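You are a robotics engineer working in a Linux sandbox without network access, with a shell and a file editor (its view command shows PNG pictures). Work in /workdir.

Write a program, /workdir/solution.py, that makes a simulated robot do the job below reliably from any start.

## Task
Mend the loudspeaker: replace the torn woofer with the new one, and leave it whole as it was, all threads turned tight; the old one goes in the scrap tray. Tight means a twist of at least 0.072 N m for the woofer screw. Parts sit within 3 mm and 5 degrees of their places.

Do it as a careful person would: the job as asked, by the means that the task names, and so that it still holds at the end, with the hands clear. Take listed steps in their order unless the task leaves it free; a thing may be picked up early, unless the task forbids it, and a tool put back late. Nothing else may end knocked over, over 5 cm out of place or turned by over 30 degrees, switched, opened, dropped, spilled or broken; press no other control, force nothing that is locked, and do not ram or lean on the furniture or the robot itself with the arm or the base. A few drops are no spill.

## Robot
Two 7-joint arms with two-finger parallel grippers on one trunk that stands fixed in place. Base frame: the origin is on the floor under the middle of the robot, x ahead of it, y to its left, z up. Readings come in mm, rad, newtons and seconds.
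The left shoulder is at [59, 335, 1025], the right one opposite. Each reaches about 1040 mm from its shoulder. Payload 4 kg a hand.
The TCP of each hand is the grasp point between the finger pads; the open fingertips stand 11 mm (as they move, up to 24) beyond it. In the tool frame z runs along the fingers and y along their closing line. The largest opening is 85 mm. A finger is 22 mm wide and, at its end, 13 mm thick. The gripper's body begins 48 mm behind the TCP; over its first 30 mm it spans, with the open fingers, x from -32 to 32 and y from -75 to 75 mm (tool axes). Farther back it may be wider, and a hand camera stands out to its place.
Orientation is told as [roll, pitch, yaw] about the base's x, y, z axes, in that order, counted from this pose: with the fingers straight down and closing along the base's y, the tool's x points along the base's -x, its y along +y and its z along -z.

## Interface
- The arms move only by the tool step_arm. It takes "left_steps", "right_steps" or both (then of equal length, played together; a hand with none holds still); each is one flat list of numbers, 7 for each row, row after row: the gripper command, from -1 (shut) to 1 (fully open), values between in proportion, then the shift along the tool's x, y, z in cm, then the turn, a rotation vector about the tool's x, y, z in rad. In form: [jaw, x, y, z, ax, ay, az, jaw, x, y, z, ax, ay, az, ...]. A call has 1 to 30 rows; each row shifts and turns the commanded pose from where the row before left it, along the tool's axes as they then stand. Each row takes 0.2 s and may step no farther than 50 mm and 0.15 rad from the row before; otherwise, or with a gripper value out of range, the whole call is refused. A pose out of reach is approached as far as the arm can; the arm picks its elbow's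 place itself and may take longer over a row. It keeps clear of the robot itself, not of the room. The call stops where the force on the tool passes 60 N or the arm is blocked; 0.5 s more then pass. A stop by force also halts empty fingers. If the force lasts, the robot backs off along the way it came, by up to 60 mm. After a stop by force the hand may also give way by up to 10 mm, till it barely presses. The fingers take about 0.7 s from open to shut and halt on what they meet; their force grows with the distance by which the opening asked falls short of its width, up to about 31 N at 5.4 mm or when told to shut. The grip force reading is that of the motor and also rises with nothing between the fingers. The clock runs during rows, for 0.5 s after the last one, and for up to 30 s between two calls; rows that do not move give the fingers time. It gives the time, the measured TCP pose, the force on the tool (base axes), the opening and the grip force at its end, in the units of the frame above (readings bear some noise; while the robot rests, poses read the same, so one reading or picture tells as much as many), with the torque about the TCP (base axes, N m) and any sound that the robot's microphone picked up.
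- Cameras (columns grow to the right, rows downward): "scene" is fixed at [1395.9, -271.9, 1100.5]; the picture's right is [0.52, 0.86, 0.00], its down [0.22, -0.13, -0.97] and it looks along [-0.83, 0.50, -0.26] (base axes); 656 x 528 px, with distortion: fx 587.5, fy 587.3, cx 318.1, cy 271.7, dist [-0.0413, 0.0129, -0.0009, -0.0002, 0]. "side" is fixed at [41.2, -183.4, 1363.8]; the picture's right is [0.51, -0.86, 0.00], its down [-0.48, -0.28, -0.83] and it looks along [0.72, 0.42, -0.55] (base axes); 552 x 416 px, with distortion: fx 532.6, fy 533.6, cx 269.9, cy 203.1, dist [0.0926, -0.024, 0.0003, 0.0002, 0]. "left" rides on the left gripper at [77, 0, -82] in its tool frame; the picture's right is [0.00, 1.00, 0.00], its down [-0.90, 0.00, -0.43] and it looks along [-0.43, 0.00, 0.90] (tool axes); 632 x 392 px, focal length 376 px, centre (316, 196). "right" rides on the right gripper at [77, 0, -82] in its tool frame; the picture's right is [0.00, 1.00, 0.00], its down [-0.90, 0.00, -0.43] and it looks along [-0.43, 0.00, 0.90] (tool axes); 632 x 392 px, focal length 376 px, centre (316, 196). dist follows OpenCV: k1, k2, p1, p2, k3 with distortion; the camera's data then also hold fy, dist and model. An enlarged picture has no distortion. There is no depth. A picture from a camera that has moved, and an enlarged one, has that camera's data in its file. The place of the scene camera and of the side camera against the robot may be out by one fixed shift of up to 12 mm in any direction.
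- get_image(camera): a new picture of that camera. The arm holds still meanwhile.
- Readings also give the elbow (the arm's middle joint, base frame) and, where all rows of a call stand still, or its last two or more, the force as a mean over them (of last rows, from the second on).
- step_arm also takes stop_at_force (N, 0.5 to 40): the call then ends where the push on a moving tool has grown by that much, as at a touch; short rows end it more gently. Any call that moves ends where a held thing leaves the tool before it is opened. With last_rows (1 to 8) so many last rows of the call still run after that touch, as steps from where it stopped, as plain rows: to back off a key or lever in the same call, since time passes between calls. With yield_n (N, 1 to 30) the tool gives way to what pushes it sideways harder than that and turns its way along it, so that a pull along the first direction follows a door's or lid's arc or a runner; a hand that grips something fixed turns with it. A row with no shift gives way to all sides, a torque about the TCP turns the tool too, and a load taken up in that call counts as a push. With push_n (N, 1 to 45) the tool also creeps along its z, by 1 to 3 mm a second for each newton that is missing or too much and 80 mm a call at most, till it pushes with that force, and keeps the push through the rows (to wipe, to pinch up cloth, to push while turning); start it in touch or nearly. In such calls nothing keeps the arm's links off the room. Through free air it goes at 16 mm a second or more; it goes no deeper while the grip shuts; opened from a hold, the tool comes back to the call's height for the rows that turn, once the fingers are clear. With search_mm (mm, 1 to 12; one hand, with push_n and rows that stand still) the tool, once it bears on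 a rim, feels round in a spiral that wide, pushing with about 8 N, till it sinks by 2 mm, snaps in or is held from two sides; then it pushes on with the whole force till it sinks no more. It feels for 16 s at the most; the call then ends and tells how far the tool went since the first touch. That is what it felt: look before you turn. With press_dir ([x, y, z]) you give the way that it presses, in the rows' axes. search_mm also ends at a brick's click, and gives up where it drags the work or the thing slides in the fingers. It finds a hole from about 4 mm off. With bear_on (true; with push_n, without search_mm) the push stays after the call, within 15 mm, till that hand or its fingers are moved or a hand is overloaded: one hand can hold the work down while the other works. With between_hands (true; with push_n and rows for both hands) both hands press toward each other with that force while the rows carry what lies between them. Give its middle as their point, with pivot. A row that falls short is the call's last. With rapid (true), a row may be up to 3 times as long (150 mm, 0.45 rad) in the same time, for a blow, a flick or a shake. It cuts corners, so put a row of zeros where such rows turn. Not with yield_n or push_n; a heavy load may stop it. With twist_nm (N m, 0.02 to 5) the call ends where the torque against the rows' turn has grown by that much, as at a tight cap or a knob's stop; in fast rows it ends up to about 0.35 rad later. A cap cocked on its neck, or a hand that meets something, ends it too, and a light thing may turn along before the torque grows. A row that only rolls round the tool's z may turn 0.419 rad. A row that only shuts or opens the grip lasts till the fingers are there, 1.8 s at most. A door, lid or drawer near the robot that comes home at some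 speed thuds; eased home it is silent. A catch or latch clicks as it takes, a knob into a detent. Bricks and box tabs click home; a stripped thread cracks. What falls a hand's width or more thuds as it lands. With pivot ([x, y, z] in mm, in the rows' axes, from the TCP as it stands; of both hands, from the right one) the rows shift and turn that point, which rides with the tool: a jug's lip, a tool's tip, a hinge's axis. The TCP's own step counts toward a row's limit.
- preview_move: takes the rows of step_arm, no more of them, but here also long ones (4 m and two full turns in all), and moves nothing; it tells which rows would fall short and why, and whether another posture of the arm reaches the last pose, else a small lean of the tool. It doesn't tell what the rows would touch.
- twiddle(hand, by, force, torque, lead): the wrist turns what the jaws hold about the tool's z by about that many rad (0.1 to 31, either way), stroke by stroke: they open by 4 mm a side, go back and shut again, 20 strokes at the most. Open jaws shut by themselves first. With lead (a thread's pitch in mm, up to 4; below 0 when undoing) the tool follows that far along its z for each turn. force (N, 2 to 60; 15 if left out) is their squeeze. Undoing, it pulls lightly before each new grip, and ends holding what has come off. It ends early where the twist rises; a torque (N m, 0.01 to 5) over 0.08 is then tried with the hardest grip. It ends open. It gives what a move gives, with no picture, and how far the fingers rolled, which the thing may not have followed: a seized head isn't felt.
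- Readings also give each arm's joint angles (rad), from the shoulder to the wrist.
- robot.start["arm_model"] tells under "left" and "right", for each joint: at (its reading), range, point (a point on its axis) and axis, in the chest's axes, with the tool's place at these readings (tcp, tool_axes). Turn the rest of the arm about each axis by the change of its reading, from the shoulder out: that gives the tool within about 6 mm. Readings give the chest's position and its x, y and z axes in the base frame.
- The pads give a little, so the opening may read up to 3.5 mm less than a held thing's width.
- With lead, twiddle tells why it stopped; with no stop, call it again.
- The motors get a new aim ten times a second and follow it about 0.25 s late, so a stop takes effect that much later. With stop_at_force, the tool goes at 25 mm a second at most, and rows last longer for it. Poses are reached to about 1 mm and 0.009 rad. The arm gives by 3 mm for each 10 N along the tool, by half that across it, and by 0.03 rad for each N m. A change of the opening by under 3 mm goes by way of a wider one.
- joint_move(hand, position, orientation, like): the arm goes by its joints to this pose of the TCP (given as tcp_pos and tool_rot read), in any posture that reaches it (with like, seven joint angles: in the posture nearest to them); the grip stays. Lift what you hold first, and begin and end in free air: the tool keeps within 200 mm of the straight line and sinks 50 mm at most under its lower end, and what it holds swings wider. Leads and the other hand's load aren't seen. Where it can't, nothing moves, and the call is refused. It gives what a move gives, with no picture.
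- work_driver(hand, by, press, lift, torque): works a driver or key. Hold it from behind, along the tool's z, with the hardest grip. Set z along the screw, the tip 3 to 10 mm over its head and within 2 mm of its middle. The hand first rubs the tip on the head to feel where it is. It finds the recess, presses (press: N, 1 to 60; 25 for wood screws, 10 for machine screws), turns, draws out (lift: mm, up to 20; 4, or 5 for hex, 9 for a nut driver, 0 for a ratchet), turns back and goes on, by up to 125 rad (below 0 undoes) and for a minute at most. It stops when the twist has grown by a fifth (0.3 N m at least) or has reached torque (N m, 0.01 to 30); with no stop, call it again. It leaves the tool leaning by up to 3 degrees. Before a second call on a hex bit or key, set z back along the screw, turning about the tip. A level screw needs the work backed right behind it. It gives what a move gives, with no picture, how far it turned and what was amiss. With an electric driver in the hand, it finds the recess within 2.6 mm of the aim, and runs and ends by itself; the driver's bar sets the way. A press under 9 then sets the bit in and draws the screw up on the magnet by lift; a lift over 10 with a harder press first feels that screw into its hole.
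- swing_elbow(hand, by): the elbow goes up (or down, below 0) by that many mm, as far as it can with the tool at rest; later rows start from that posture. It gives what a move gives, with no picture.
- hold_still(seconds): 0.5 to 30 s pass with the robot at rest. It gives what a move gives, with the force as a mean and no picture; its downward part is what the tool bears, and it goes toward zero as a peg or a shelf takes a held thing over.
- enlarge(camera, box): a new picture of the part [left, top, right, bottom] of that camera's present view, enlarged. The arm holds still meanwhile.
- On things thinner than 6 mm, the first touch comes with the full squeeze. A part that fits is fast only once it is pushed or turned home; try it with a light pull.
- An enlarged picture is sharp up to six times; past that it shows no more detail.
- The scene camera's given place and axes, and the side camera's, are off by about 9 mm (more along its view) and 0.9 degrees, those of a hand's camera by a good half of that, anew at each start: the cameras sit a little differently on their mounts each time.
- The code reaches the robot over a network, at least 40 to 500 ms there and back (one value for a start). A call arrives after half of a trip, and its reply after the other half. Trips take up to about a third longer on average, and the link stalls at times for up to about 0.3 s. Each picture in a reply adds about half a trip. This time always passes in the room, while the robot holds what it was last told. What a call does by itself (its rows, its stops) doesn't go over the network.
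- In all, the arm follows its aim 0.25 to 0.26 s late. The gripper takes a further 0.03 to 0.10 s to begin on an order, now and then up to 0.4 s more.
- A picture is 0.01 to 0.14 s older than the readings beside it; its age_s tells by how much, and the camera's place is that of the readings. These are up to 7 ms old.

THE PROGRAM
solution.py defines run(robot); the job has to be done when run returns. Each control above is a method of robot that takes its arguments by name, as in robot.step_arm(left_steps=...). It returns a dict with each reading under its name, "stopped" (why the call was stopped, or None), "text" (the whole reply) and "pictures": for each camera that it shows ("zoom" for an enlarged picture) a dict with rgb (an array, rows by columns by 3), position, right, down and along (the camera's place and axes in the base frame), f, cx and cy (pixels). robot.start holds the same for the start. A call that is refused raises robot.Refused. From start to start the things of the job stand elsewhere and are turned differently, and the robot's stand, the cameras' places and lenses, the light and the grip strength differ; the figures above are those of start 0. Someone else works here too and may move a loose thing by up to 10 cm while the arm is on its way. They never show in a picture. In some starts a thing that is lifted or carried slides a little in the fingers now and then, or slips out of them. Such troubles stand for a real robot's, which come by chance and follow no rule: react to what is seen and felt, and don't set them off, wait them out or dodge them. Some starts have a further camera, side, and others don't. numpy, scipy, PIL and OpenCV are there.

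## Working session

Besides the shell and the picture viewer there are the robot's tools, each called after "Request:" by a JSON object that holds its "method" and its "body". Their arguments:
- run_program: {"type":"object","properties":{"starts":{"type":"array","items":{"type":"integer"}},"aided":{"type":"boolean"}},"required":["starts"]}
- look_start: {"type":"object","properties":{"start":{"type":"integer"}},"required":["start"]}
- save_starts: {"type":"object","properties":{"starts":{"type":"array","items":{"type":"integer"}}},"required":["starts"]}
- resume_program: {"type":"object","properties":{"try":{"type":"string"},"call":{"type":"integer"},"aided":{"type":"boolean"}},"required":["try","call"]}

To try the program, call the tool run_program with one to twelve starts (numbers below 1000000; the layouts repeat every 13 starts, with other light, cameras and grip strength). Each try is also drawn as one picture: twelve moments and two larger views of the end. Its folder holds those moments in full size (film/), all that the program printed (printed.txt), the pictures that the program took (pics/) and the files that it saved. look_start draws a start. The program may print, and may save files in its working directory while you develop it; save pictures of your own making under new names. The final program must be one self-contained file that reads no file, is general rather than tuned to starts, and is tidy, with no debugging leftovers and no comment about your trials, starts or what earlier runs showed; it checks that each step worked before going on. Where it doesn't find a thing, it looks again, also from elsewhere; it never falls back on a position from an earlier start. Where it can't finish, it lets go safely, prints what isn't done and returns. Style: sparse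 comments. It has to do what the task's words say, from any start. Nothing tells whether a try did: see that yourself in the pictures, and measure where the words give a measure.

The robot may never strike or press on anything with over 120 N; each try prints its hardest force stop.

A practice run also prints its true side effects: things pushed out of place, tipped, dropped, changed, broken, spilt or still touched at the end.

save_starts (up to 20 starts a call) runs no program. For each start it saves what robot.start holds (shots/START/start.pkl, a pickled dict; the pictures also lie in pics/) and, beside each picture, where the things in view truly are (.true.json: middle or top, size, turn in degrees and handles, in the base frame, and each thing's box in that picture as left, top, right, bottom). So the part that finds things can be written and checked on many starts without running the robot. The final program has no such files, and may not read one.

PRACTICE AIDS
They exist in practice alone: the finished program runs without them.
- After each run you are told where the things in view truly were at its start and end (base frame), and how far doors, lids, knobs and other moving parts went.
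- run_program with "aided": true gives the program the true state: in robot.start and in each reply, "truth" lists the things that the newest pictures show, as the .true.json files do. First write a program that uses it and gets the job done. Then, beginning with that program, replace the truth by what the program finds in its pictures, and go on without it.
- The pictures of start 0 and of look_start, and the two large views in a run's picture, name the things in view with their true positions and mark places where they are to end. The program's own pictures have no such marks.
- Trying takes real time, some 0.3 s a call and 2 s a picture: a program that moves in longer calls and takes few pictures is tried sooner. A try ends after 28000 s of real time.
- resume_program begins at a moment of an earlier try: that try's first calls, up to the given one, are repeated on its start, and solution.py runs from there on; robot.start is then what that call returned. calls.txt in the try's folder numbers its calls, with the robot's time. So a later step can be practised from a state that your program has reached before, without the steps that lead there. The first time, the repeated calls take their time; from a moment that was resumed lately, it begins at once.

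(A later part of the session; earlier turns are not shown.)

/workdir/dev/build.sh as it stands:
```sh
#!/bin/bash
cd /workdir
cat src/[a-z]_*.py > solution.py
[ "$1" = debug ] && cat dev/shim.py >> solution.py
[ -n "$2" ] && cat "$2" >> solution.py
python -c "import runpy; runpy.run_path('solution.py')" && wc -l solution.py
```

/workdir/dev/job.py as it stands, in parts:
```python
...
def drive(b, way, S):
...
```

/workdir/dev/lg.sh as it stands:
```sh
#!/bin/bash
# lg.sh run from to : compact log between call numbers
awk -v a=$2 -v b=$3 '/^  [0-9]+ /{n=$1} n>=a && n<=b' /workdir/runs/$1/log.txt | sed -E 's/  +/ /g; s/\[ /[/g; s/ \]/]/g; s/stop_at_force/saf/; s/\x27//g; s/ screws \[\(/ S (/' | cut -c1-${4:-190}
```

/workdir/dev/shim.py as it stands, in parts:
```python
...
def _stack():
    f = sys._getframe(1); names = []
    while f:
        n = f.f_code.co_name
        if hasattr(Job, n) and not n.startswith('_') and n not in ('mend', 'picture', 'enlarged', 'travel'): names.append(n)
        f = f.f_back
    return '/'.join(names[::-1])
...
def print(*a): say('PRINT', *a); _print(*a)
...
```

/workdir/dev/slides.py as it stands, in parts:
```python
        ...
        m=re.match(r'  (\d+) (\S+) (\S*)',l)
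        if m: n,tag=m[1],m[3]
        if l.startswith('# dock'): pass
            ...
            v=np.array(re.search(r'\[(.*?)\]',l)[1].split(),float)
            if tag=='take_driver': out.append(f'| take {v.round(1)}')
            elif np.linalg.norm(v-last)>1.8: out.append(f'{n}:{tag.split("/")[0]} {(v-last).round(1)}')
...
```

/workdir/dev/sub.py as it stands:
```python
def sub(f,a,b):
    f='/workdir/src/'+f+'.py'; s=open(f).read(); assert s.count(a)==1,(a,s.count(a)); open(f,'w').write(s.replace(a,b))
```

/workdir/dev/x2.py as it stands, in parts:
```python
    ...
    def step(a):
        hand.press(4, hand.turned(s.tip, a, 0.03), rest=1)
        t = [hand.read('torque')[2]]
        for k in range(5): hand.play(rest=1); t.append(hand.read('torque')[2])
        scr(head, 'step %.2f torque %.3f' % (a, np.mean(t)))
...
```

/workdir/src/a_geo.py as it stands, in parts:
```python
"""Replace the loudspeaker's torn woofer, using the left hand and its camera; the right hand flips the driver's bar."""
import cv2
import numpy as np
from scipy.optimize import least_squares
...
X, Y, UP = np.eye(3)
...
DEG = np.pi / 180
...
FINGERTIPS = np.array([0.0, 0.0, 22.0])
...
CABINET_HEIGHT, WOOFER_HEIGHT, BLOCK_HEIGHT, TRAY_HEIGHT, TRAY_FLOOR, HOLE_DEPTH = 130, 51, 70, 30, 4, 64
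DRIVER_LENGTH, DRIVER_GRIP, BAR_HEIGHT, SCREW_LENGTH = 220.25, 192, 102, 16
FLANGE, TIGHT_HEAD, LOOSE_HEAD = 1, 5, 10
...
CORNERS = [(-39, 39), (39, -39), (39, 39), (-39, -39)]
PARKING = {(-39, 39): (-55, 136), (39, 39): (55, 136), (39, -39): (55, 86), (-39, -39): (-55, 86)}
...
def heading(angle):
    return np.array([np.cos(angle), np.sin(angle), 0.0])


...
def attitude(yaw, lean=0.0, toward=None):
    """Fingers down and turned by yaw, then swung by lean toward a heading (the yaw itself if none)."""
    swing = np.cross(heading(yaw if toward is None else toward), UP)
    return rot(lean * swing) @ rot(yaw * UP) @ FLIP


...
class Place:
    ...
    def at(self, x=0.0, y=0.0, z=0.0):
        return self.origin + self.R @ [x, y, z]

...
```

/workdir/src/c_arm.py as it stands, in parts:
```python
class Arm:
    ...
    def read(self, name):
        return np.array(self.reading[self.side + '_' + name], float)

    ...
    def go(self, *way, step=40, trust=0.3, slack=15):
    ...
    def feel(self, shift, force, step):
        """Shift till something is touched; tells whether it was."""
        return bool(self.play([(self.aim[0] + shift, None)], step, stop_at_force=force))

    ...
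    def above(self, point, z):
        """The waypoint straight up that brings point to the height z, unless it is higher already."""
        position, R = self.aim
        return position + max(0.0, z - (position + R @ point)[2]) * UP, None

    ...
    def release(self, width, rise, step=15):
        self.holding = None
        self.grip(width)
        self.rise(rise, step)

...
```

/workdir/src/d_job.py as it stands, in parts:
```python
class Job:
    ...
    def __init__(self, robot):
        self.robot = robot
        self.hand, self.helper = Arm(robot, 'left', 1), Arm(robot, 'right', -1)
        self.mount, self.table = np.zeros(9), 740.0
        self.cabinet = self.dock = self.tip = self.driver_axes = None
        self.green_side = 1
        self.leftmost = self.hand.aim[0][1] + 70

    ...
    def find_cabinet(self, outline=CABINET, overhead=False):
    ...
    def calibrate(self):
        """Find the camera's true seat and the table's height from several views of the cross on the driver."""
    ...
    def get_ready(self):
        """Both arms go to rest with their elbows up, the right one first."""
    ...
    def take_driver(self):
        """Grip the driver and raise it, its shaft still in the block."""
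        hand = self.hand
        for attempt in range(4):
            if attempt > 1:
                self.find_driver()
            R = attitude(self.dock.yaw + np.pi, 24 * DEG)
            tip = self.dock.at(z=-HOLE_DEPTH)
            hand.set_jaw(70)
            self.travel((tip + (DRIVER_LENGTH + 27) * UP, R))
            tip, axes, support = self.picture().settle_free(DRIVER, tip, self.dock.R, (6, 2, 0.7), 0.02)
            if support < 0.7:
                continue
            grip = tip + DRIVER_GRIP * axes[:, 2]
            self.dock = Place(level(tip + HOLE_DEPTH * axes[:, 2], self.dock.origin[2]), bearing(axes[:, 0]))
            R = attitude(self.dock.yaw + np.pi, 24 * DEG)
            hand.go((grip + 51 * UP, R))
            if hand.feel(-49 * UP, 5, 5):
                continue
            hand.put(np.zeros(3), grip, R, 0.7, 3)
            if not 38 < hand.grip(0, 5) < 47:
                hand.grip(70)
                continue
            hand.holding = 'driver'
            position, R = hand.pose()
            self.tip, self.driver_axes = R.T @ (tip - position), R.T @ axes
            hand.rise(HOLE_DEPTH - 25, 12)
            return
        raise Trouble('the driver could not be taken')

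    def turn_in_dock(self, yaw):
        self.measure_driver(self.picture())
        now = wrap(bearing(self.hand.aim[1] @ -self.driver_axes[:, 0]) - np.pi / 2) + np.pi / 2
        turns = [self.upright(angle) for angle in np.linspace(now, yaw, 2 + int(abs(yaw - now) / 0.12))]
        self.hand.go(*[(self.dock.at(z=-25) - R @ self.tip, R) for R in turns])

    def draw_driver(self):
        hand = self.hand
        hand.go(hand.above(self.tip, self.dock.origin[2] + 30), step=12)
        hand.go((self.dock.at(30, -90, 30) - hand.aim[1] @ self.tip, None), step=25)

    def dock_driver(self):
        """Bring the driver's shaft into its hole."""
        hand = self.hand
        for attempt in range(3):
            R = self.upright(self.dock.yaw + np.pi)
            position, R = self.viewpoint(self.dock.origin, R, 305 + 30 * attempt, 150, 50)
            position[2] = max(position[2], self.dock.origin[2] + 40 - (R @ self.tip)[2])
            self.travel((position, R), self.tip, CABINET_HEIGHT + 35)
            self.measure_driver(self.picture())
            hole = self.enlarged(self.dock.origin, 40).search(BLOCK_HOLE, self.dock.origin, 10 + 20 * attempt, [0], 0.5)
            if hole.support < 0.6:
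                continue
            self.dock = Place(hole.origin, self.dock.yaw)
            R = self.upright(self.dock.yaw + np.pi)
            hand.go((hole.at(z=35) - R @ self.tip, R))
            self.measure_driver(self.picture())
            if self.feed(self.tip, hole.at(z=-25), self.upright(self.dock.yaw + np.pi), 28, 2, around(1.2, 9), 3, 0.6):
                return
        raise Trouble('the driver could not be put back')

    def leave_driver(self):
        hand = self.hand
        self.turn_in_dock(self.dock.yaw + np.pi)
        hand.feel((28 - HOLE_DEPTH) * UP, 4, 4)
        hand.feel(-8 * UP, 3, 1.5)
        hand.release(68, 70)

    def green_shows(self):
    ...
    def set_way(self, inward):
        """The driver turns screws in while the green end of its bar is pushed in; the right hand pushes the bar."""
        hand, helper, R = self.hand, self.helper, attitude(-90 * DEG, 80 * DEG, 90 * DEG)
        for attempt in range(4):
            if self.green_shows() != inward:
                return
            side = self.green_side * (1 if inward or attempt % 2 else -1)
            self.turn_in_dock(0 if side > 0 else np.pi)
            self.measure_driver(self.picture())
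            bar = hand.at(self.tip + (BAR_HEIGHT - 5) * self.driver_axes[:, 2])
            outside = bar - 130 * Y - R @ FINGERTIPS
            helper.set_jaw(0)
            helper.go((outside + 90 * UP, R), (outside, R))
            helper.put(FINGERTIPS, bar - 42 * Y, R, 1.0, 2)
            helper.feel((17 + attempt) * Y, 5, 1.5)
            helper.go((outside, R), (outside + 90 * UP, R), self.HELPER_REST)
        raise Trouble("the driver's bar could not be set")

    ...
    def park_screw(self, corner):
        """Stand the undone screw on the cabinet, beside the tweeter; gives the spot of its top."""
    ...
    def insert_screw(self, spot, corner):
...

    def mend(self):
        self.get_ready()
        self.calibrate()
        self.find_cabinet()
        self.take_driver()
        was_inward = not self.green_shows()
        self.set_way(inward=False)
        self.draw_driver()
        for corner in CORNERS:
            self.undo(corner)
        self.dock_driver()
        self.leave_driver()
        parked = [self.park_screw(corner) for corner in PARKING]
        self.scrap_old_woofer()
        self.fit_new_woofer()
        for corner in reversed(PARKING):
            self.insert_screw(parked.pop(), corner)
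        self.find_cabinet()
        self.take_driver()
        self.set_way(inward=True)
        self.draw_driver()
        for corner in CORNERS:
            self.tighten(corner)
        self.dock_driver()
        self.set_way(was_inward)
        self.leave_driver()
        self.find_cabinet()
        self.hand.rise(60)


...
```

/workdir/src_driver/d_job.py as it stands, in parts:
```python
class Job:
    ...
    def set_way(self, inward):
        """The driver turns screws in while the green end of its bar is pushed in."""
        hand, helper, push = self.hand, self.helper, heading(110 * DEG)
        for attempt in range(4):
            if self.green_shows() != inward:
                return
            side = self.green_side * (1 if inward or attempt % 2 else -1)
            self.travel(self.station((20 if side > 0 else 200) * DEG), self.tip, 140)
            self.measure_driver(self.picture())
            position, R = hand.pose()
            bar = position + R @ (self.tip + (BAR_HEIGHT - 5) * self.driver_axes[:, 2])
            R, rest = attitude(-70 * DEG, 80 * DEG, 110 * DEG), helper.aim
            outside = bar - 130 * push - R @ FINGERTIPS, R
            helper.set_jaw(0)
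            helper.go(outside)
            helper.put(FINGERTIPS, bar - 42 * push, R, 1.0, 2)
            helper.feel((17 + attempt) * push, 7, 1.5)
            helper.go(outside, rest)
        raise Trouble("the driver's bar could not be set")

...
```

```bash
cd /workdir; python dev/slides.py 033; grep -h '!!' runs/033*/log.txt | sed -E 's/.*!! //' | cut -c1-110 | sed -E 's/[0-9]+/N/g' | sort | uniq -c | sort -rn | head -20; dev/lg.sh 033_start10 28 75 170 | grep -v '^# free\|^# put\|get_image\|^# settle'; grep -h MOVED runs/033*/log.txt | cut -c1-150 | head -30
```

```text
     26 ['TWIST stopped in row N ']
     22 ['TWIST stopped in row N (']
     17 ['TOUCH']
     12 ['heard: click']
      3 ['right hand out of reach, approached as far as the arm can: row N (row N: joint N, N at its end (N is at the 
 28 48 find_cabinet l 7 [610.8 25. 1029.8] F [0.2 0.8 0.7] Tz 0.02 w 85.2 j 1.01 2.39 
# cabinet [641.26 -15.02 869.93] 10.08 sup 0.72 err [0.31 -0.62 -0.07] 10.0 S ([-38.6, -38.8, -2.9], 0), ([-39.0, 39.4, -2.9], 0), ([39.6, -38.5, -2.9], 0), ([39.3, 39.8,
 30 56 take_driver l 29 [378.5 179.5 992.2] F [-0.3 -0.1 -0.3] Tz -0.03 w 70.2 j 1.52 -0.04 
 32 57 take_driver l 2 [378.7 179.1 988.5] F [0. -0.3 0.8] Tz 0.06 w 70.2 j 1.53 -0.03 
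 33 60 take_driver l 11 {saf: 5} [378.4 178.3 939.7] F [0. 0.4 -0.1] Tz -0.01 w 70.2 j 1.61 -0.01 
 34 62 take_driver l 2 [378.5 178.7 937.4] F [0.1 0.2 -0.4] Tz -0.01 w 70.2 j 1.61 -0.01 
 35 64 take_driver l 5 [378.2 178.7 937.4] F [-0.8 0. 0.] Tz 0.02 w 44.4 j 1.62 -0.01 
 36 66 take_driver l 5 [378.9 179.1 976.7] F [0.2 -0.4 -3.1] Tz -0.04 w 44.4 j 1.55 -0.02 
# driver [78.35 0.05 175.26] [-0.41 -0. -0.91] err [-0.29 -0.58 -0.29]
 38 68 draw_driver l 6 [378.7 179.1 1031.7] F [0.1 -0.1 -3.5] Tz -0.01 w 44.4 j 1.44 -0.04 
 39 70 draw_driver l 5 [383.2 83.5 1031.] F [0.3 0.7 -2.5] Tz 0.02 w 44.4 j 1.25 -0.21 
 40 77 undo/seat_bit l 30 [594.9 17.1 1081.5] F [-0.4 -0.3 -3.] Tz -0.01 w 44.4 j 1.14 2.23 
# driver [78.42 0.04 175.25] [-0.41 -0. -0.91] err [-0.17 0.24 -0.34]
 42 78 undo/seat_bit l 2 [596.1 17.1 1072.1] F [0.3 -0.5 -2.9] Tz -0.01 w 44.4 j 1.16 2.22 
 43 81 undo/seat_bit l 7 {push_n: 3} [595.5 16.8 1064.] F [0.2 -0.1 2.] Tz 0.02 w 44.4 j 1.18 2.21 
# tip [0.08 0.27 2.07]
 44 86 undo l 20 {push_n: 13} [594.9 16.5 1068.4] F [-1.2 1.9 10.8] Tz -0.01 w 44.4 j 1.18 2.21 
# tip [0.18 -0.18 6.48]
 45 88 undo l 6 {push_n: 13} [595. 16.5 1068.4] F [-0.6 0.4 10.4] Tz -0.06 w 44.4 j 1.18 2.21 
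# tip [0.27 -0.2 6.48]
 46 90 undo/draw_bit l 7 [595.8 16.5 1089.6] F [0.6 -0.4 -2.9] Tz 0.02 w 44.4 j 1.11 2.24 
 47 92 undo/seat_bit l 6 [685.4 -45.8 1080.3] F [-0.6 0.4 -2.2] Tz -0.03 w 44.4 j 0.46 2.39 
# driver [78.32 0.23 175.35] [-0.41 -0. -0.91] err [-0.48 0.14 -0.75]
 49 94 undo/seat_bit l 2 [686.1 -46. 1071.] F [0.6 0.6 -3.7] Tz -0.01 w 44.4 j 0.52 2.38 
 50 95 undo/seat_bit l 2 [686.6 -46.2 1070.7] F [-0.7 0. -3.2] Tz -0.01 w 44.4 j 0.51 2.38 
 51 96 undo/seat_bit l 2 [686.7 -47. 1071.8] F [-0.2 -0.5 -3.6] Tz 0.01 w 44.4 j 0.52 2.38 
 52 98 undo/seat_bit l 7 {push_n: 3} [686.5 -46.3 1065.7] F [-0.5 0.1 3.1] Tz 0.01 w 44.4 j 0.56 2.37 
# tip [0.06 -1.34 3.73]
 53 103 undo l 20 {push_n: 13} [686.1 -45.5 1069.] F [-1.3 1.2 10.9] Tz -0.01 w 44.4 j 0.55 2.37 
# tip [0.3 0.34 7.03]
 54 105 undo l 6 {push_n: 13} [685.7 -45.7 1069.] F [-1. 1.4 9.7] Tz 0.0 w 44.4 j 0.55 2.37 
# tip [0.29 0.52 7.03]
 55 108 undo/draw_bit l 7 [686.9 -45.6 1089.9] F [-0.7 -0.4 -3.] Tz -0.02 w 44.4 j 0.43 2.41 
 56 110 undo/seat_bit l 5 [672. 30.3 1080.6] F [-0.1 0. -3.] Tz -0.04 w 44.4 j 0.84 2.30 
# driver [78.53 0.19 175.32] [-0.41 -0. -0.91] err [-0.51 -0.41 -0.01]
 58 111 undo/seat_bit l 2 [672.3 30.2 1070.5] F [-0.3 -0.1 -3.5] Tz -0.02 w 44.4 j 0.87 2.29 
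 59 114 undo/seat_bit l 7 {push_n: 3} [672.2 29.9 1064.6] F [0.2 -0.1 2.4] Tz -0.02 w 44.4 j 0.89 2.28 
# tip [-0.24 0.26 2.57]
 60 118 undo l 20 {push_n: 13} [671.6 30. 1068.8] F [-0.3 0.8 10.2] Tz 0.02 w 44.4 j 0.89 2.28 
# tip [0.14 0.08 6.77]
 61 120 undo l 6 {push_n: 13} [672.1 30.2 1068.8] F [-1.1 1.2 10.3] Tz 0.0 w 44.4 j 0.88 2.28 
# tip [0.47 0.2 6.77]
 62 123 undo/draw_bit l 7 [672.5 30.1 1089.4] F [-0.1 0.8 -3.] Tz -0.03 w 44.4 j 0.81 2.31 
 63 125 undo/seat_bit l 6 [609.3 -61. 1082.5] F [0.7 0.7 -3.6] Tz -0.01 w 44.4 j 0.87 2.28 
# driver [78.43 0.32 175.38] [-0.41 -0. -0.91] err [0.46 -0.44 0.06]
 65 126 undo/seat_bit l 2 [610.4 -60.9 1072.] F [0.5 -0.4 -3.] Tz 0.01 w 44.4 j 0.90 2.27 
 66 128 undo/seat_bit l 2 [610. -60.5 1070.9] F [0.7 0.2 -3.2] Tz -0.01 w 44.4 j 0.90 2.27 
 67 130 undo/seat_bit l 7 {push_n: 3} [609.7 -60.5 1064.7] F [0.2 0.3 3.3] Tz 0.0 w 44.4 j 0.93 2.26 
# tip [-0.02 0.15 2.65]
 68 135 undo l 20 {push_n: 13} [609.2 -60.6 1069.3] F [-2. 1.9 10.6] Tz 0.0 w 44.4 j 0.92 2.27 
# tip [0.29 0.33 7.26]
 69 137 undo l 6 {push_n: 13} [608.8 -60.4 1069.3] F [-0.9 1.5 9.8] Tz 0.0 w 44.4 j 0.92 2.27 
# tip [-0.06 0.6 7.26]
 70 139 undo/draw_bit l 7 [609.6 -60.4 1088.8] F [0.3 0.3 -3.] Tz 0.0 w 44.4 j 0.85 2.29 
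 71 146 dock_driver l 30 [376.7 57.7 1042.7] F [-0.4 0.8 -1.9] Tz -0.01 w 44.4 j 1.18 -0.29 
 72 147 dock_driver l 1 [376.9 57.5 1042.7] F [0.6 0.1 -2.7] Tz -0.04 w 44.4 j 1.18 -0.29 
# driver [78.1 0.44 175.71] [-0.41 -0. -0.91] err [0.12 -0.47 -0.86]
 74 enlarge dock_driver
# search BLOCK_HOLE [378.44 177.37 809.93] 0.0 sup 1.00
 75 150 dock_driver l 5 [379. 177.9 1038.8] F [1. 0.1 -3.5] Tz 0.01 w 44.4 j 1.42 -0.06 
#MOVED electric cross screwdriver [425.0, 290.0, 899.0] [0. 2. 0.] -8.0 tilt 1 since 90
#MOVED electric cross screwdriver [427.0, 290.0, 899.0] [0. 3. 0.] -8.0 tilt 1 since 190
#MOVED electric cross screwdriver [380.0, 179.0, 899.0] [2. 1. 0.] -16.0 tilt 1 since 85
#MOVED electric cross screwdriver [381.0, 178.0, 899.0] [2. 0. 0.] -15.0 tilt 1 since 177
#MOVED cross screwdriver [426.0, 146.0, 841.0] [0. 2. 0.] 25.0 tilt 1 since 38
#MOVED electric cross screwdriver [352.0, 113.0, 899.0] [1. 3. 0.] 25.0 tilt 2 since 90
#MOVED electric cross screwdriver [356.0, 261.0, 899.0] [ 3. -2.  0.] 15.0 tilt 2 since 170
#MOVED electric cross screwdriver [354.0, 167.0, 899.0] [2. 2. 0.] 34.0 tilt 1 since 84
#MOVED electric cross screwdriver [306.0, 129.0, 899.0] [5. 1. 0.] -21.0 tilt 2 since 84Traceback (most recent call last):
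  File "/workdir/dev/slides.py", line 11, in <module>
    elif np.linalg.norm(v-last)>1.8: out.append(f'{n}:{tag.split("/")[0]} {(v-last).round(1)}')
                        ~^~~~~
TypeError: unsupported operand type(s) for -: 'float' and 'NoneType'
```

```bash
cd /workdir && dev/lg.sh 033_start12 100 175 190 | grep -v '^# free\|^# put\|get_image\|^# settle'
```

```text
# driver [76.93 1.11 175.53] [-0.4 -0.01 -0.92] err [0.38 0.07 -0.3]
 101 207 set_way/turn_in_dock l 30 [353.6 262.8 976.4] F [0.2 1. -3.5] Tz 0.0 w 44.0 j 1.90 0.65 
 102 214 set_way/turn_in_dock l 30 [353.2 262.9 976.2] F [-1.2 0.8 -3.] Tz 0.0 w 44.0 j 2.36 2.63 
# driver [77.23 1.1 175.62] [-0.4 -0.01 -0.92] err [-0.09 0.66 -0.32]
 104 219 set_way r 19 [353.4 111. 884.5] F [0.1 -0.2 -1.1] Tz -0.01 w 0.0 j 2.25 3.06 
 105 221 set_way r 7 [353.2 198.8 885.8] F [0.4 -0.3 0.7] Tz -0.02 w 0.0 j 2.10 2.93 
 106 224 set_way r 13 {saf: 5} [353.6 215.4 884.4] F [-0.4 0.4 0.3] Tz 0.03 w 0.0 j 2.07 2.91 !! [heard: click]
 107 230 set_way r 22 [349.4 -431.1 1148.7] F [0.4 0.6 0.1] Tz 0.01 w 0.0 j 1.57 2.41 
# driver [77.5 1.4 175.69] [-0.4 -0.01 -0.92] err [-0.1 -0.02 0.49]
 109 232 draw_driver l 6 [353.6 262.6 1032.2] F [-0.1 -0.1 -2.6] Tz -0.01 w 44.0 j 2.21 2.70 
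 110 234 draw_driver l 5 [407.5 184.8 1031.3] F [0.4 0.6 -3.3] Tz -0.02 w 44.0 j 2.04 2.42 
 111 237 tighten/seat_bit l 10 [606.6 229.2 1085.8] F [1.1 0.2 -3.4] Tz 0.01 w 44.0 j 1.37 2.29 
# driver [77.52 1.59 175.69] [-0.4 -0.01 -0.92] err [-0.01 0.38 -0.43]
 113 238 tighten/seat_bit l 2 [606.9 229. 1075.7] F [0.2 0.3 -3.1] Tz -0.01 w 44.0 j 1.40 2.29 
 114 240 tighten/seat_bit l 2 [607.1 228.2 1075.7] F [-0.2 0.6 -3.1] Tz 0.0 w 44.0 j 1.40 2.29 
 115 242 tighten/seat_bit l 7 {push_n: 3} [607.4 228.4 1069.7] F [0. 0. 1.3] Tz -0.01 w 44.0 j 1.41 2.28 
# tip [-0.44 -0.19 7.8]
 116 244 tighten l 8 {push_n: 12} [606.6 228.1 1068.2] F [-1.5 0.1 7.8] Tz 0.03 w 44.0 j 1.42 2.27 
# tip [-0.53 -0.2 6.3]
 117 250 tighten l 30 {push_n: 10, twist_nm: 0.13} [606.3 228.1 1063.9] F [0.1 -0.4 -1.] Tz 0.04 w 44.0 j 1.46 2.38 !! [TWIST stopped in row 24 ]
# tip [-0.5 -0.44 2.]
 118 251 tighten l 10 {push_n: 4, twist_nm: 0.13} [606.7 228.9 1064.] F [0.3 0.5 -1.4] Tz 0.16 w 44.0 j 1.48 2.50 !! [TWIST stopped in row 4 (]
# tip [-0.09 -0.49 2.1]
 119 254 tighten/draw_bit l 7 [606.5 228.8 1093.8] F [-0.9 0.3 -2.9] Tz 0.01 w 44.0 j 1.39 2.46 
 120 256 tighten/seat_bit l 6 [676.7 143.4 1085.2] F [0.8 -0.7 -3.4] Tz -0.02 w 44.0 j 1.02 2.33 
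# driver [77.78 1.66 175.64] [-0.4 -0.01 -0.91] err [-0.69 0.6 -0.04]
 122 257 tighten/seat_bit l 2 [677. 143.5 1075.6] F [-0.5 -0.1 -3.6] Tz -0.01 w 44.0 j 1.05 2.33 
 123 258 tighten/seat_bit l 2 [677.5 143.5 1076.2] F [-0.3 -0.2 -2.7] Tz 0.02 w 44.0 j 1.04 2.32 
 124 261 tighten/seat_bit l 7 {push_n: 3} [677.5 143. 1069.6] F [0.2 0.3 0.6] Tz -0.01 w 44.0 j 1.06 2.31 
# tip [-0.32 -0.69 7.64]
 125 263 tighten l 8 {push_n: 12} [677. 142.9 1068.2] F [-1.1 0.1 7.5] Tz 0.0 w 44.0 j 1.07 2.31 
# tip [-0.45 -0.69 6.24]
 126 268 tighten l 30 {push_n: 10, twist_nm: 0.13} [677.5 143.7 1063.8] F [0.2 -0.9 -0.2] Tz 0.06 w 44.0 j 1.11 2.41 !! [TWIST stopped in row 24 ]
# tip [-0.15 -0.62 1.84]
 127 270 tighten l 10 {push_n: 4, twist_nm: 0.13} [677.3 143.9 1063.8] F [1.5 0.1 -0.8] Tz 0.19 w 44.0 j 1.14 2.50 !! [TWIST stopped in row 4 (]
# tip [-0.25 -0.2 1.83]
 128 272 tighten/draw_bit l 7 [677.5 143.5 1094.] F [-0.8 0.1 -2.9] Tz -0.01 w 44.0 j 1.04 2.48 
 129 274 tighten/seat_bit l 6 [684.2 221.6 1086.2] F [0.3 -0.3 -2.5] Tz 0.04 w 44.0 j 1.08 2.33 
# driver [78.16 1.65 175.47] [-0.41 -0.01 -0.91] err [-0.74 0.44 0.09]
 131 276 tighten/seat_bit l 2 [684. 221.3 1075.5] F [0.6 -0.4 -3.6] Tz 0.01 w 44.0 j 1.10 2.31 
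 132 278 tighten/seat_bit l 7 {push_n: 3} [683.9 221.1 1069.6] F [0.2 0.8 2.3] Tz -0.04 w 44.0 j 1.12 2.30 
# tip [-0.51 -0.79 7.64]
 133 281 tighten l 8 {push_n: 12} [683.5 221. 1068.2] F [-0.7 0.7 8.3] Tz 0.04 w 44.0 j 1.13 2.30 
# tip [-0.73 -0.83 6.24]
 134 286 tighten l 30 {push_n: 10, twist_nm: 0.13} [684.1 220.8 1064.] F [0. 0.2 -0.1] Tz 0.08 w 44.0 j 1.17 2.41 !! [TWIST stopped in row 25 ]
# tip [-0.51 -0.57 2.04]
 135 288 tighten l 10 {push_n: 4, twist_nm: 0.13} [684.2 221.5 1064.] F [0.4 0.4 -1.9] Tz 0.18 w 44.0 j 1.19 2.50 !! [TWIST stopped in row 4 (]
# tip [-0.46 -0.4 2.04]
 136 290 tighten/draw_bit l 7 [683.3 221. 1093.6] F [-0.7 0.3 -4.6] Tz 0.02 w 44.0 j 1.10 2.48 
 137 292 tighten/seat_bit l 6 [599.3 151. 1085.5] F [-0.3 0.1 -3.9] Tz 0.04 w 44.0 j 1.34 2.25 
# driver [78.13 1.65 175.55] [-0.41 -0.01 -0.91] err [-0.31 0.48 0.47]
 139 294 tighten/seat_bit l 2 [599.8 151.1 1076.4] F [0.2 -0.4 -3.6] Tz -0.01 w 44.0 j 1.36 2.24 
 140 295 tighten/seat_bit l 2 [599.5 150.3 1075.8] F [0.1 -0.8 -3.1] Tz 0.01 w 44.0 j 1.35 2.23 
 141 296 tighten/seat_bit l 2 [599.6 150.3 1076.3] F [0.3 -0.1 -3.3] Tz -0.05 w 44.0 j 1.36 2.24 
 142 299 tighten/seat_bit l 7 {push_n: 3} [599.3 150.6 1069.8] F [-0.7 -0.3 3.3] Tz -0.01 w 44.0 j 1.38 2.23 
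# tip [-0.06 -0.76 7.78]
 143 301 tighten l 8 {push_n: 12} [598.9 150.6 1068.1] F [-2.2 -0.3 8.] Tz -0.01 w 44.0 j 1.38 2.23 
# tip [-0.16 -0.5 6.08]
 144 306 tighten l 30 {push_n: 10, twist_nm: 0.13} [599.6 150.9 1064.1] F [0.7 0.3 -0.8] Tz 0.06 w 44.0 j 1.41 2.33 !! [TWIST stopped in row 23 ]
# tip [-0.24 -0.39 2.08]
 145 308 tighten l 10 {push_n: 4, twist_nm: 0.13} [599.7 151.4 1064.1] F [0.1 0.3 -1.] Tz 0.19 w 44.0 j 1.43 2.44 !! [TWIST stopped in row 4 (]
# tip [-0.12 -0.38 2.08]
 146 310 tighten/draw_bit l 7 [599.7 151.4 1093.8] F [0.8 0.1 -3.1] Tz 0.02 w 44.0 j 1.35 2.41 
 147 317 dock_driver l 30 [420.3 157.2 1097.3] F [0.2 -0.2 -2.7] Tz -0.01 w 44.0 j 1.20 -0.38 
 148 318 dock_driver l 4 [414.7 157.8 1042.5] F [-0.3 -0.3 -2.3] Tz -0.01 w 44.0 j 1.34 -0.44 
# driver [78.26 1.59 175.53] [-0.41 -0.01 -0.91] err [0.68 -0.31 -0.54]
 150 enlarge dock_driver
# search BLOCK_HOLE [353.34 262.58 809.86] 0.0 sup 0.88
 151 321 dock_driver l 5 [352.9 263.5 1036.6] F [0.4 0. -3.2] Tz 0.02 w 44.0 j 1.64 -0.24 
# driver [78.17 1.47 175.54] [-0.41 -0.01 -0.91] err [0.87 -0.31 0.13]
 153 323 dock_driver/feed l 4 [352.3 263.1 1005.9] F [0.1 -1.1 -2.8] Tz -0.01 w 44.0 j 1.70 -0.22 
 154 324 dock_driver/feed l 2 [353.3 263. 1005.5] F [0.5 -0.4 -2.7] Tz 0.02 w 44.0 j 1.71 -0.22 
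 155 326 dock_driver/feed l 2 [353.4 263. 1005.5] F [0.3 0.7 -3.6] Tz -0.01 w 44.0 j 1.71 -0.22 
 156 327 dock_driver/feed l 2 [353.1 262. 1004.6] F [-0.9 0. -2.7] Tz -0.01 w 44.0 j 1.70 -0.22 
 157 333 dock_driver/feed l 26 {saf: 3} [353. 262.7 975.] F [0.7 -0.2 -3.4] Tz 0.0 w 44.0 j 1.76 -0.20 
# feed True [-0.84 0.46 -2.02]
# driver [78.16 1.69 175.72] [-0.41 -0.01 -0.91] err [0.76 -0.38 -0.34]
# driver [78.13 1.81 175.7] [-0.41 -0.01 -0.91] err [0.77 -0.46 -0.31]
 160 335 set_way/turn_in_dock l 5 [353.3 263.1 976.3] F [-0.2 -0.6 -2.7] Tz -0.05 w 44.0 j 1.73 -0.05 
# driver [78.1 1.97 175.74] [-0.4 -0.01 -0.91] err [0.03 0.44 -0.39]
 162 340 set_way r 19 [354.7 111.2 884.4] F [-0.8 0.7 -1.] Tz 0.04 w 0.0 j 2.25 3.06 
 163 343 set_way r 7 [353.7 200.1 884.7] F [0.8 -0.2 -0.3] Tz 0.02 w 0.0 j 2.10 2.93 
 164 346 set_way r 13 {saf: 5} [354. 216.9 883.7] F [-0.4 -0.3 -0.5] Tz 0.01 w 0.0 j 2.07 2.91 !! [heard: click]
 165 351 set_way r 22 [351.1 -429.8 1150.2] F [0.6 0.4 -0.6] Tz -0.02 w 0.0 j 1.56 2.42 
# driver [78.22 1.76 175.87] [-0.4 -0.01 -0.91] err [1.18 -0.03 -0.49]
# driver [78.17 1.67 175.9] [-0.4 -0.01 -0.91] err [1.03 0.02 -0.5]
 168 354 leave_driver/turn_in_dock l 5 [353.2 263.4 976.5] F [-0.1 -1.2 -3.5] Tz 0.0 w 44.0 j 1.76 -0.21 
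 169 357 leave_driver l 10 {saf: 4} [352.6 263. 939.8] F [0.9 0.5 -3.2] Tz 0.02 w 44.0 j 1.83 -0.17 
 170 358 leave_driver l 7 {saf: 3} [352.6 262.8 938.4] F [0.3 -0.4 -3.5] Tz 0.01 w 44.0 j 1.83 -0.17 !! [TOUCH]
#MOVED electric cross screwdriver [356.0, 261.0, 899.0] [3. -2. 0.] 15.0 tilt 2 since 170
 171 360 leave_driver l 4 [352.6 262.8 938.4] F [-0.4 -0.3 -0.4] Tz -0.03 w 68.2 j 1.83 -0.17 
 172 362 leave_driver l 6 [352.9 263.5 1008.7] F [-0.2 -0.6 -0.2] Tz 0.01 w 68.2 j 1.70 -0.22 
 173 369 find_cabinet l 30 [623.8 218.5 1029.6] F [-0.1 0.1 0.2] Tz 0.04 w 68.2 j 1.26 2.42 
# cabinet [641.57 186.09 869.86] 354.69 sup 0.66 err [0.06 -0.06 -0.14] -5.0 S ([-39.1, -38.9, -2.9], 0), ([-39.3, 38.4, -2.9], 0), ([39.3, -39.6, -2.9], 0), ([39.0, 38.7, -2.9], 0)]
PRINT done
```

```bash
cd /workdir && grep 'out of reach' runs/033*/log.txt | cut -c1-330; grep -A1 'out of reach' runs/033*/log.txt | grep -v 'out of reach' | cut -c1-200; grep -h 'take_driver l 5 ' runs/033*/log.txt | grep -o 'w [0-9.]*' | tr '\n' ' '; sed -i "s/if tag=='take_driver': out/if last is None or tag=='take_driver': out/; s/^        if m: n,tag=m\[1\],m\[3\]/        if m:\n            n,tag=m[1],m[3]\n            if tag=='take_driver': last=None/" dev/slides.py; python dev/slides.py 033
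```

```text
runs/033_start10/log.txt:  106 223 set_way r 22  [379.4  33.2 886.1] F [-1.  -0.6  0. ] Tz 0.01 w 0.2 j 2.26 3.06 !! ['right hand out of reach, approached as far as the arm can: row 3 (row 3: joint 6, 7 at its end (1 is at the shoulder); short by 7.0 mm and 0.0 rad)']
runs/033_start10/log.txt:  171 358 set_way r 22  [378.2  33.1 885.9] F [0.2 0.2 0.8] Tz 0.02 w 0.2 j 2.26 3.06 !! ['right hand out of reach, approached as far as the arm can: row 3 (row 3: joint 6, 7 at its end (1 is at the shoulder); short by 7.0 mm and 0.0 rad)']
runs/033_start5/log.txt:  105 206 set_way r 22  [303.4 -24.5 954.6] F [ 0.6  0.2 -0.1] Tz 0.02 w 0.0 j 2.53 0.19 !! ['right hand out of reach, approached as far as the arm can: row 6 (row 6: joint 3, 4 at its end (1 is at the shoulder); short by 20.0 mm and 0.0 rad)']
runs/033_start10/log.txt-  107 227 set_way r 16  [ 350.7 -431.5 1148. ] F [ 0.  -0.2  0.1] Tz 0.05 w 0.2 j 1.57 2.32 
--
runs/033_start10/log.txt-  172 362 set_way r 16  [ 351.2 -431.3 1149.1] F [0.8 0.6 0.5] Tz 0.03 w 0.2 j 1.57 2.76 
--
runs/033_start5/log.txt-  106 211 set_way r 15  [ 348.  -428.5 1150.2] F [ 0.5  0.  -0.5] Tz -0.01 w 0.0 j 1.57 -0.50 
w 44.3 w 44.3 w 44.0 w 44.0 w 44.4 w 44.4 w 43.9 w 43.9 w 44.3 w 44.3 w 44.7 w 44.7 w 44.9 w 44.9 w 44.4 w 44.4 w 45.0 w 45.0 w 44.8 w 44.8 w 43.9 w 43.9 w 43.9 w 43.9 033_start0 | take [ 78.1 0.5 175. ] | take [ 80.1 3. 174.6] 168:dock_driver [-0.3 -2.5 4.1]
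033_start10 | take [ 78.4 0. 175.3] | take [ 75.6 1.5 176.9]
033_start11 | take [ 78.6 1. 175. ] 45:undo [-0.2 -0.1 2.6] | take [ 74.3 4.5 175.6]
033_start12 | take [ 79.3 1.8 174.1] | take [ 77. 1.1 175.5]
033_start2 | take [7.820e+01 1.000e-01 1.747e+02] | take [ 75.3 1.1 175.7]
033_start5 | take [ 79.3 1. 174.8] | take [ 73.2 3.5 177.2]
```

```bash
cd /workdir && cat > /tmp/e.py <<'E'
exec(open('/workdir/dev/sub.py').read())
sub('a_geo','220.25, 192, 102','220.25, 197, 102')
sub('d_job','''        hand, helper, R = self.hand, self.helper, attitude(-90 * DEG, 80 * DEG, 90 * DEG)
''','''        hand, helper, push, R = self.hand, self.helper, heading(105 * DEG), attitude(-75 * DEG, 80 * DEG, 105 * DEG)
''')
sub('d_job','self.turn_in_dock(0 if side > 0 else np.pi)','self.turn_in_dock((15 if side > 0 else 195) * DEG)')
sub('d_job','bar - 130 * Y - R','bar - 110 * push - R')
sub('d_job','bar - 42 * Y,','bar - 42 * push,')
sub('d_job','(17 + attempt) * Y,','(17 + attempt) * push,')
sub('d_job','''            hand.go((grip + 51 * UP, R))
            if hand.feel(-49 * UP, 5, 5):''','''            hand.go((grip + 46 * UP, R))
            if hand.feel(-44 * UP, 5, 5):''')
sub('d_job','305 + 30 * attempt','310 + 30 * attempt')
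s=open('/workdir/src/d_job.py').read()
s=s[:s.index('    def mend')]+'''    # The whole job

    def prepare(self):
        self.get_ready()
        self.calibrate()

    def drive_screws(self, inward, drive):
        """Work the four screws crosswise, and leave the driver as it was."""
        self.find_cabinet()
        self.take_driver()
        was_inward = not self.green_shows()
        self.set_way(inward)
        self.draw_driver()
        for corner in CORNERS:
            drive(corner)
        self.dock_driver()
        self.set_way(was_inward)
        self.leave_driver()

    def undo_screws(self):
        self.drive_screws(False, self.undo)

    def take_out_screws(self):
        self.parked = [self.park_screw(corner) for corner in PARKING]

    def put_in_screws(self):
        for corner in reversed(PARKING):
            self.insert_screw(self.parked.pop(), corner)

    def tighten_screws(self):
        self.drive_screws(True, self.tighten)

    def let_go(self):
        """Put down whatever is held and take both hands clear."""
        hand, helper = self.hand, self.helper
        with suppress(Trouble, self.robot.Refused):
            helper.go(helper.above(np.zeros(3), 1000), self.HELPER_REST)
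        with suppress(Trouble, self.robot.Refused):
            if hand.holding == 'driver':
                self.dock_driver()
                self.leave_driver()
        with suppress(Trouble, self.robot.Refused):
            if hand.holding:
                hand.feel((self.table - hand.at(FINGERTIPS)[2]) * UP, 3, 3)
            hand.release(min(85, hand.read('width') + 20), 20)
        with suppress(Trouble, self.robot.Refused):
            hand.go(hand.above(FINGERTIPS, self.table + 270), slack=200)


def run(robot):
    job = Job(robot)
    steps = [job.find_bearings, job.undo_screws, job.take_out_screws, job.scrap_old_woofer, job.fit_new_woofer,
             job.put_in_screws, job.tighten_screws]
    try:
        while steps:
            steps[0]()
            steps.pop(0)
        print('done: the new woofer is in, its screws are tight and the torn one is in the scrap tray')
    except (Trouble, robot.Refused) as trouble:
        print(f'stopped: {trouble}. Not done:', ', '.join(step.__name__.replace('_', ' ') for step in steps))
    job.let_go()
'''
s=s.replace('def prepare','def find_bearings').replace("self.green_side = 1","self.green_side, self.parked = 1, []")
open('/workdir/src/d_job.py','w').write(s)
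sub('a_geo','import cv2\n','from contextlib import suppress\n\nimport cv2\n')
s=open('/workdir/dev/shim.py').read()
s=s.replace("('mend', 'picture', 'enlarged', 'travel')","('mend', 'picture', 'enlarged', 'travel', 'find_bearings', 'drive_screws', 'undo_screws', 'take_out_screws', 'put_in_screws', 'tighten_screws')")
open('/workdir/dev/shim.py','w').write(s)
E
python /tmp/e.py; dev/build.sh debug
```

```text
1084 solution.py
```

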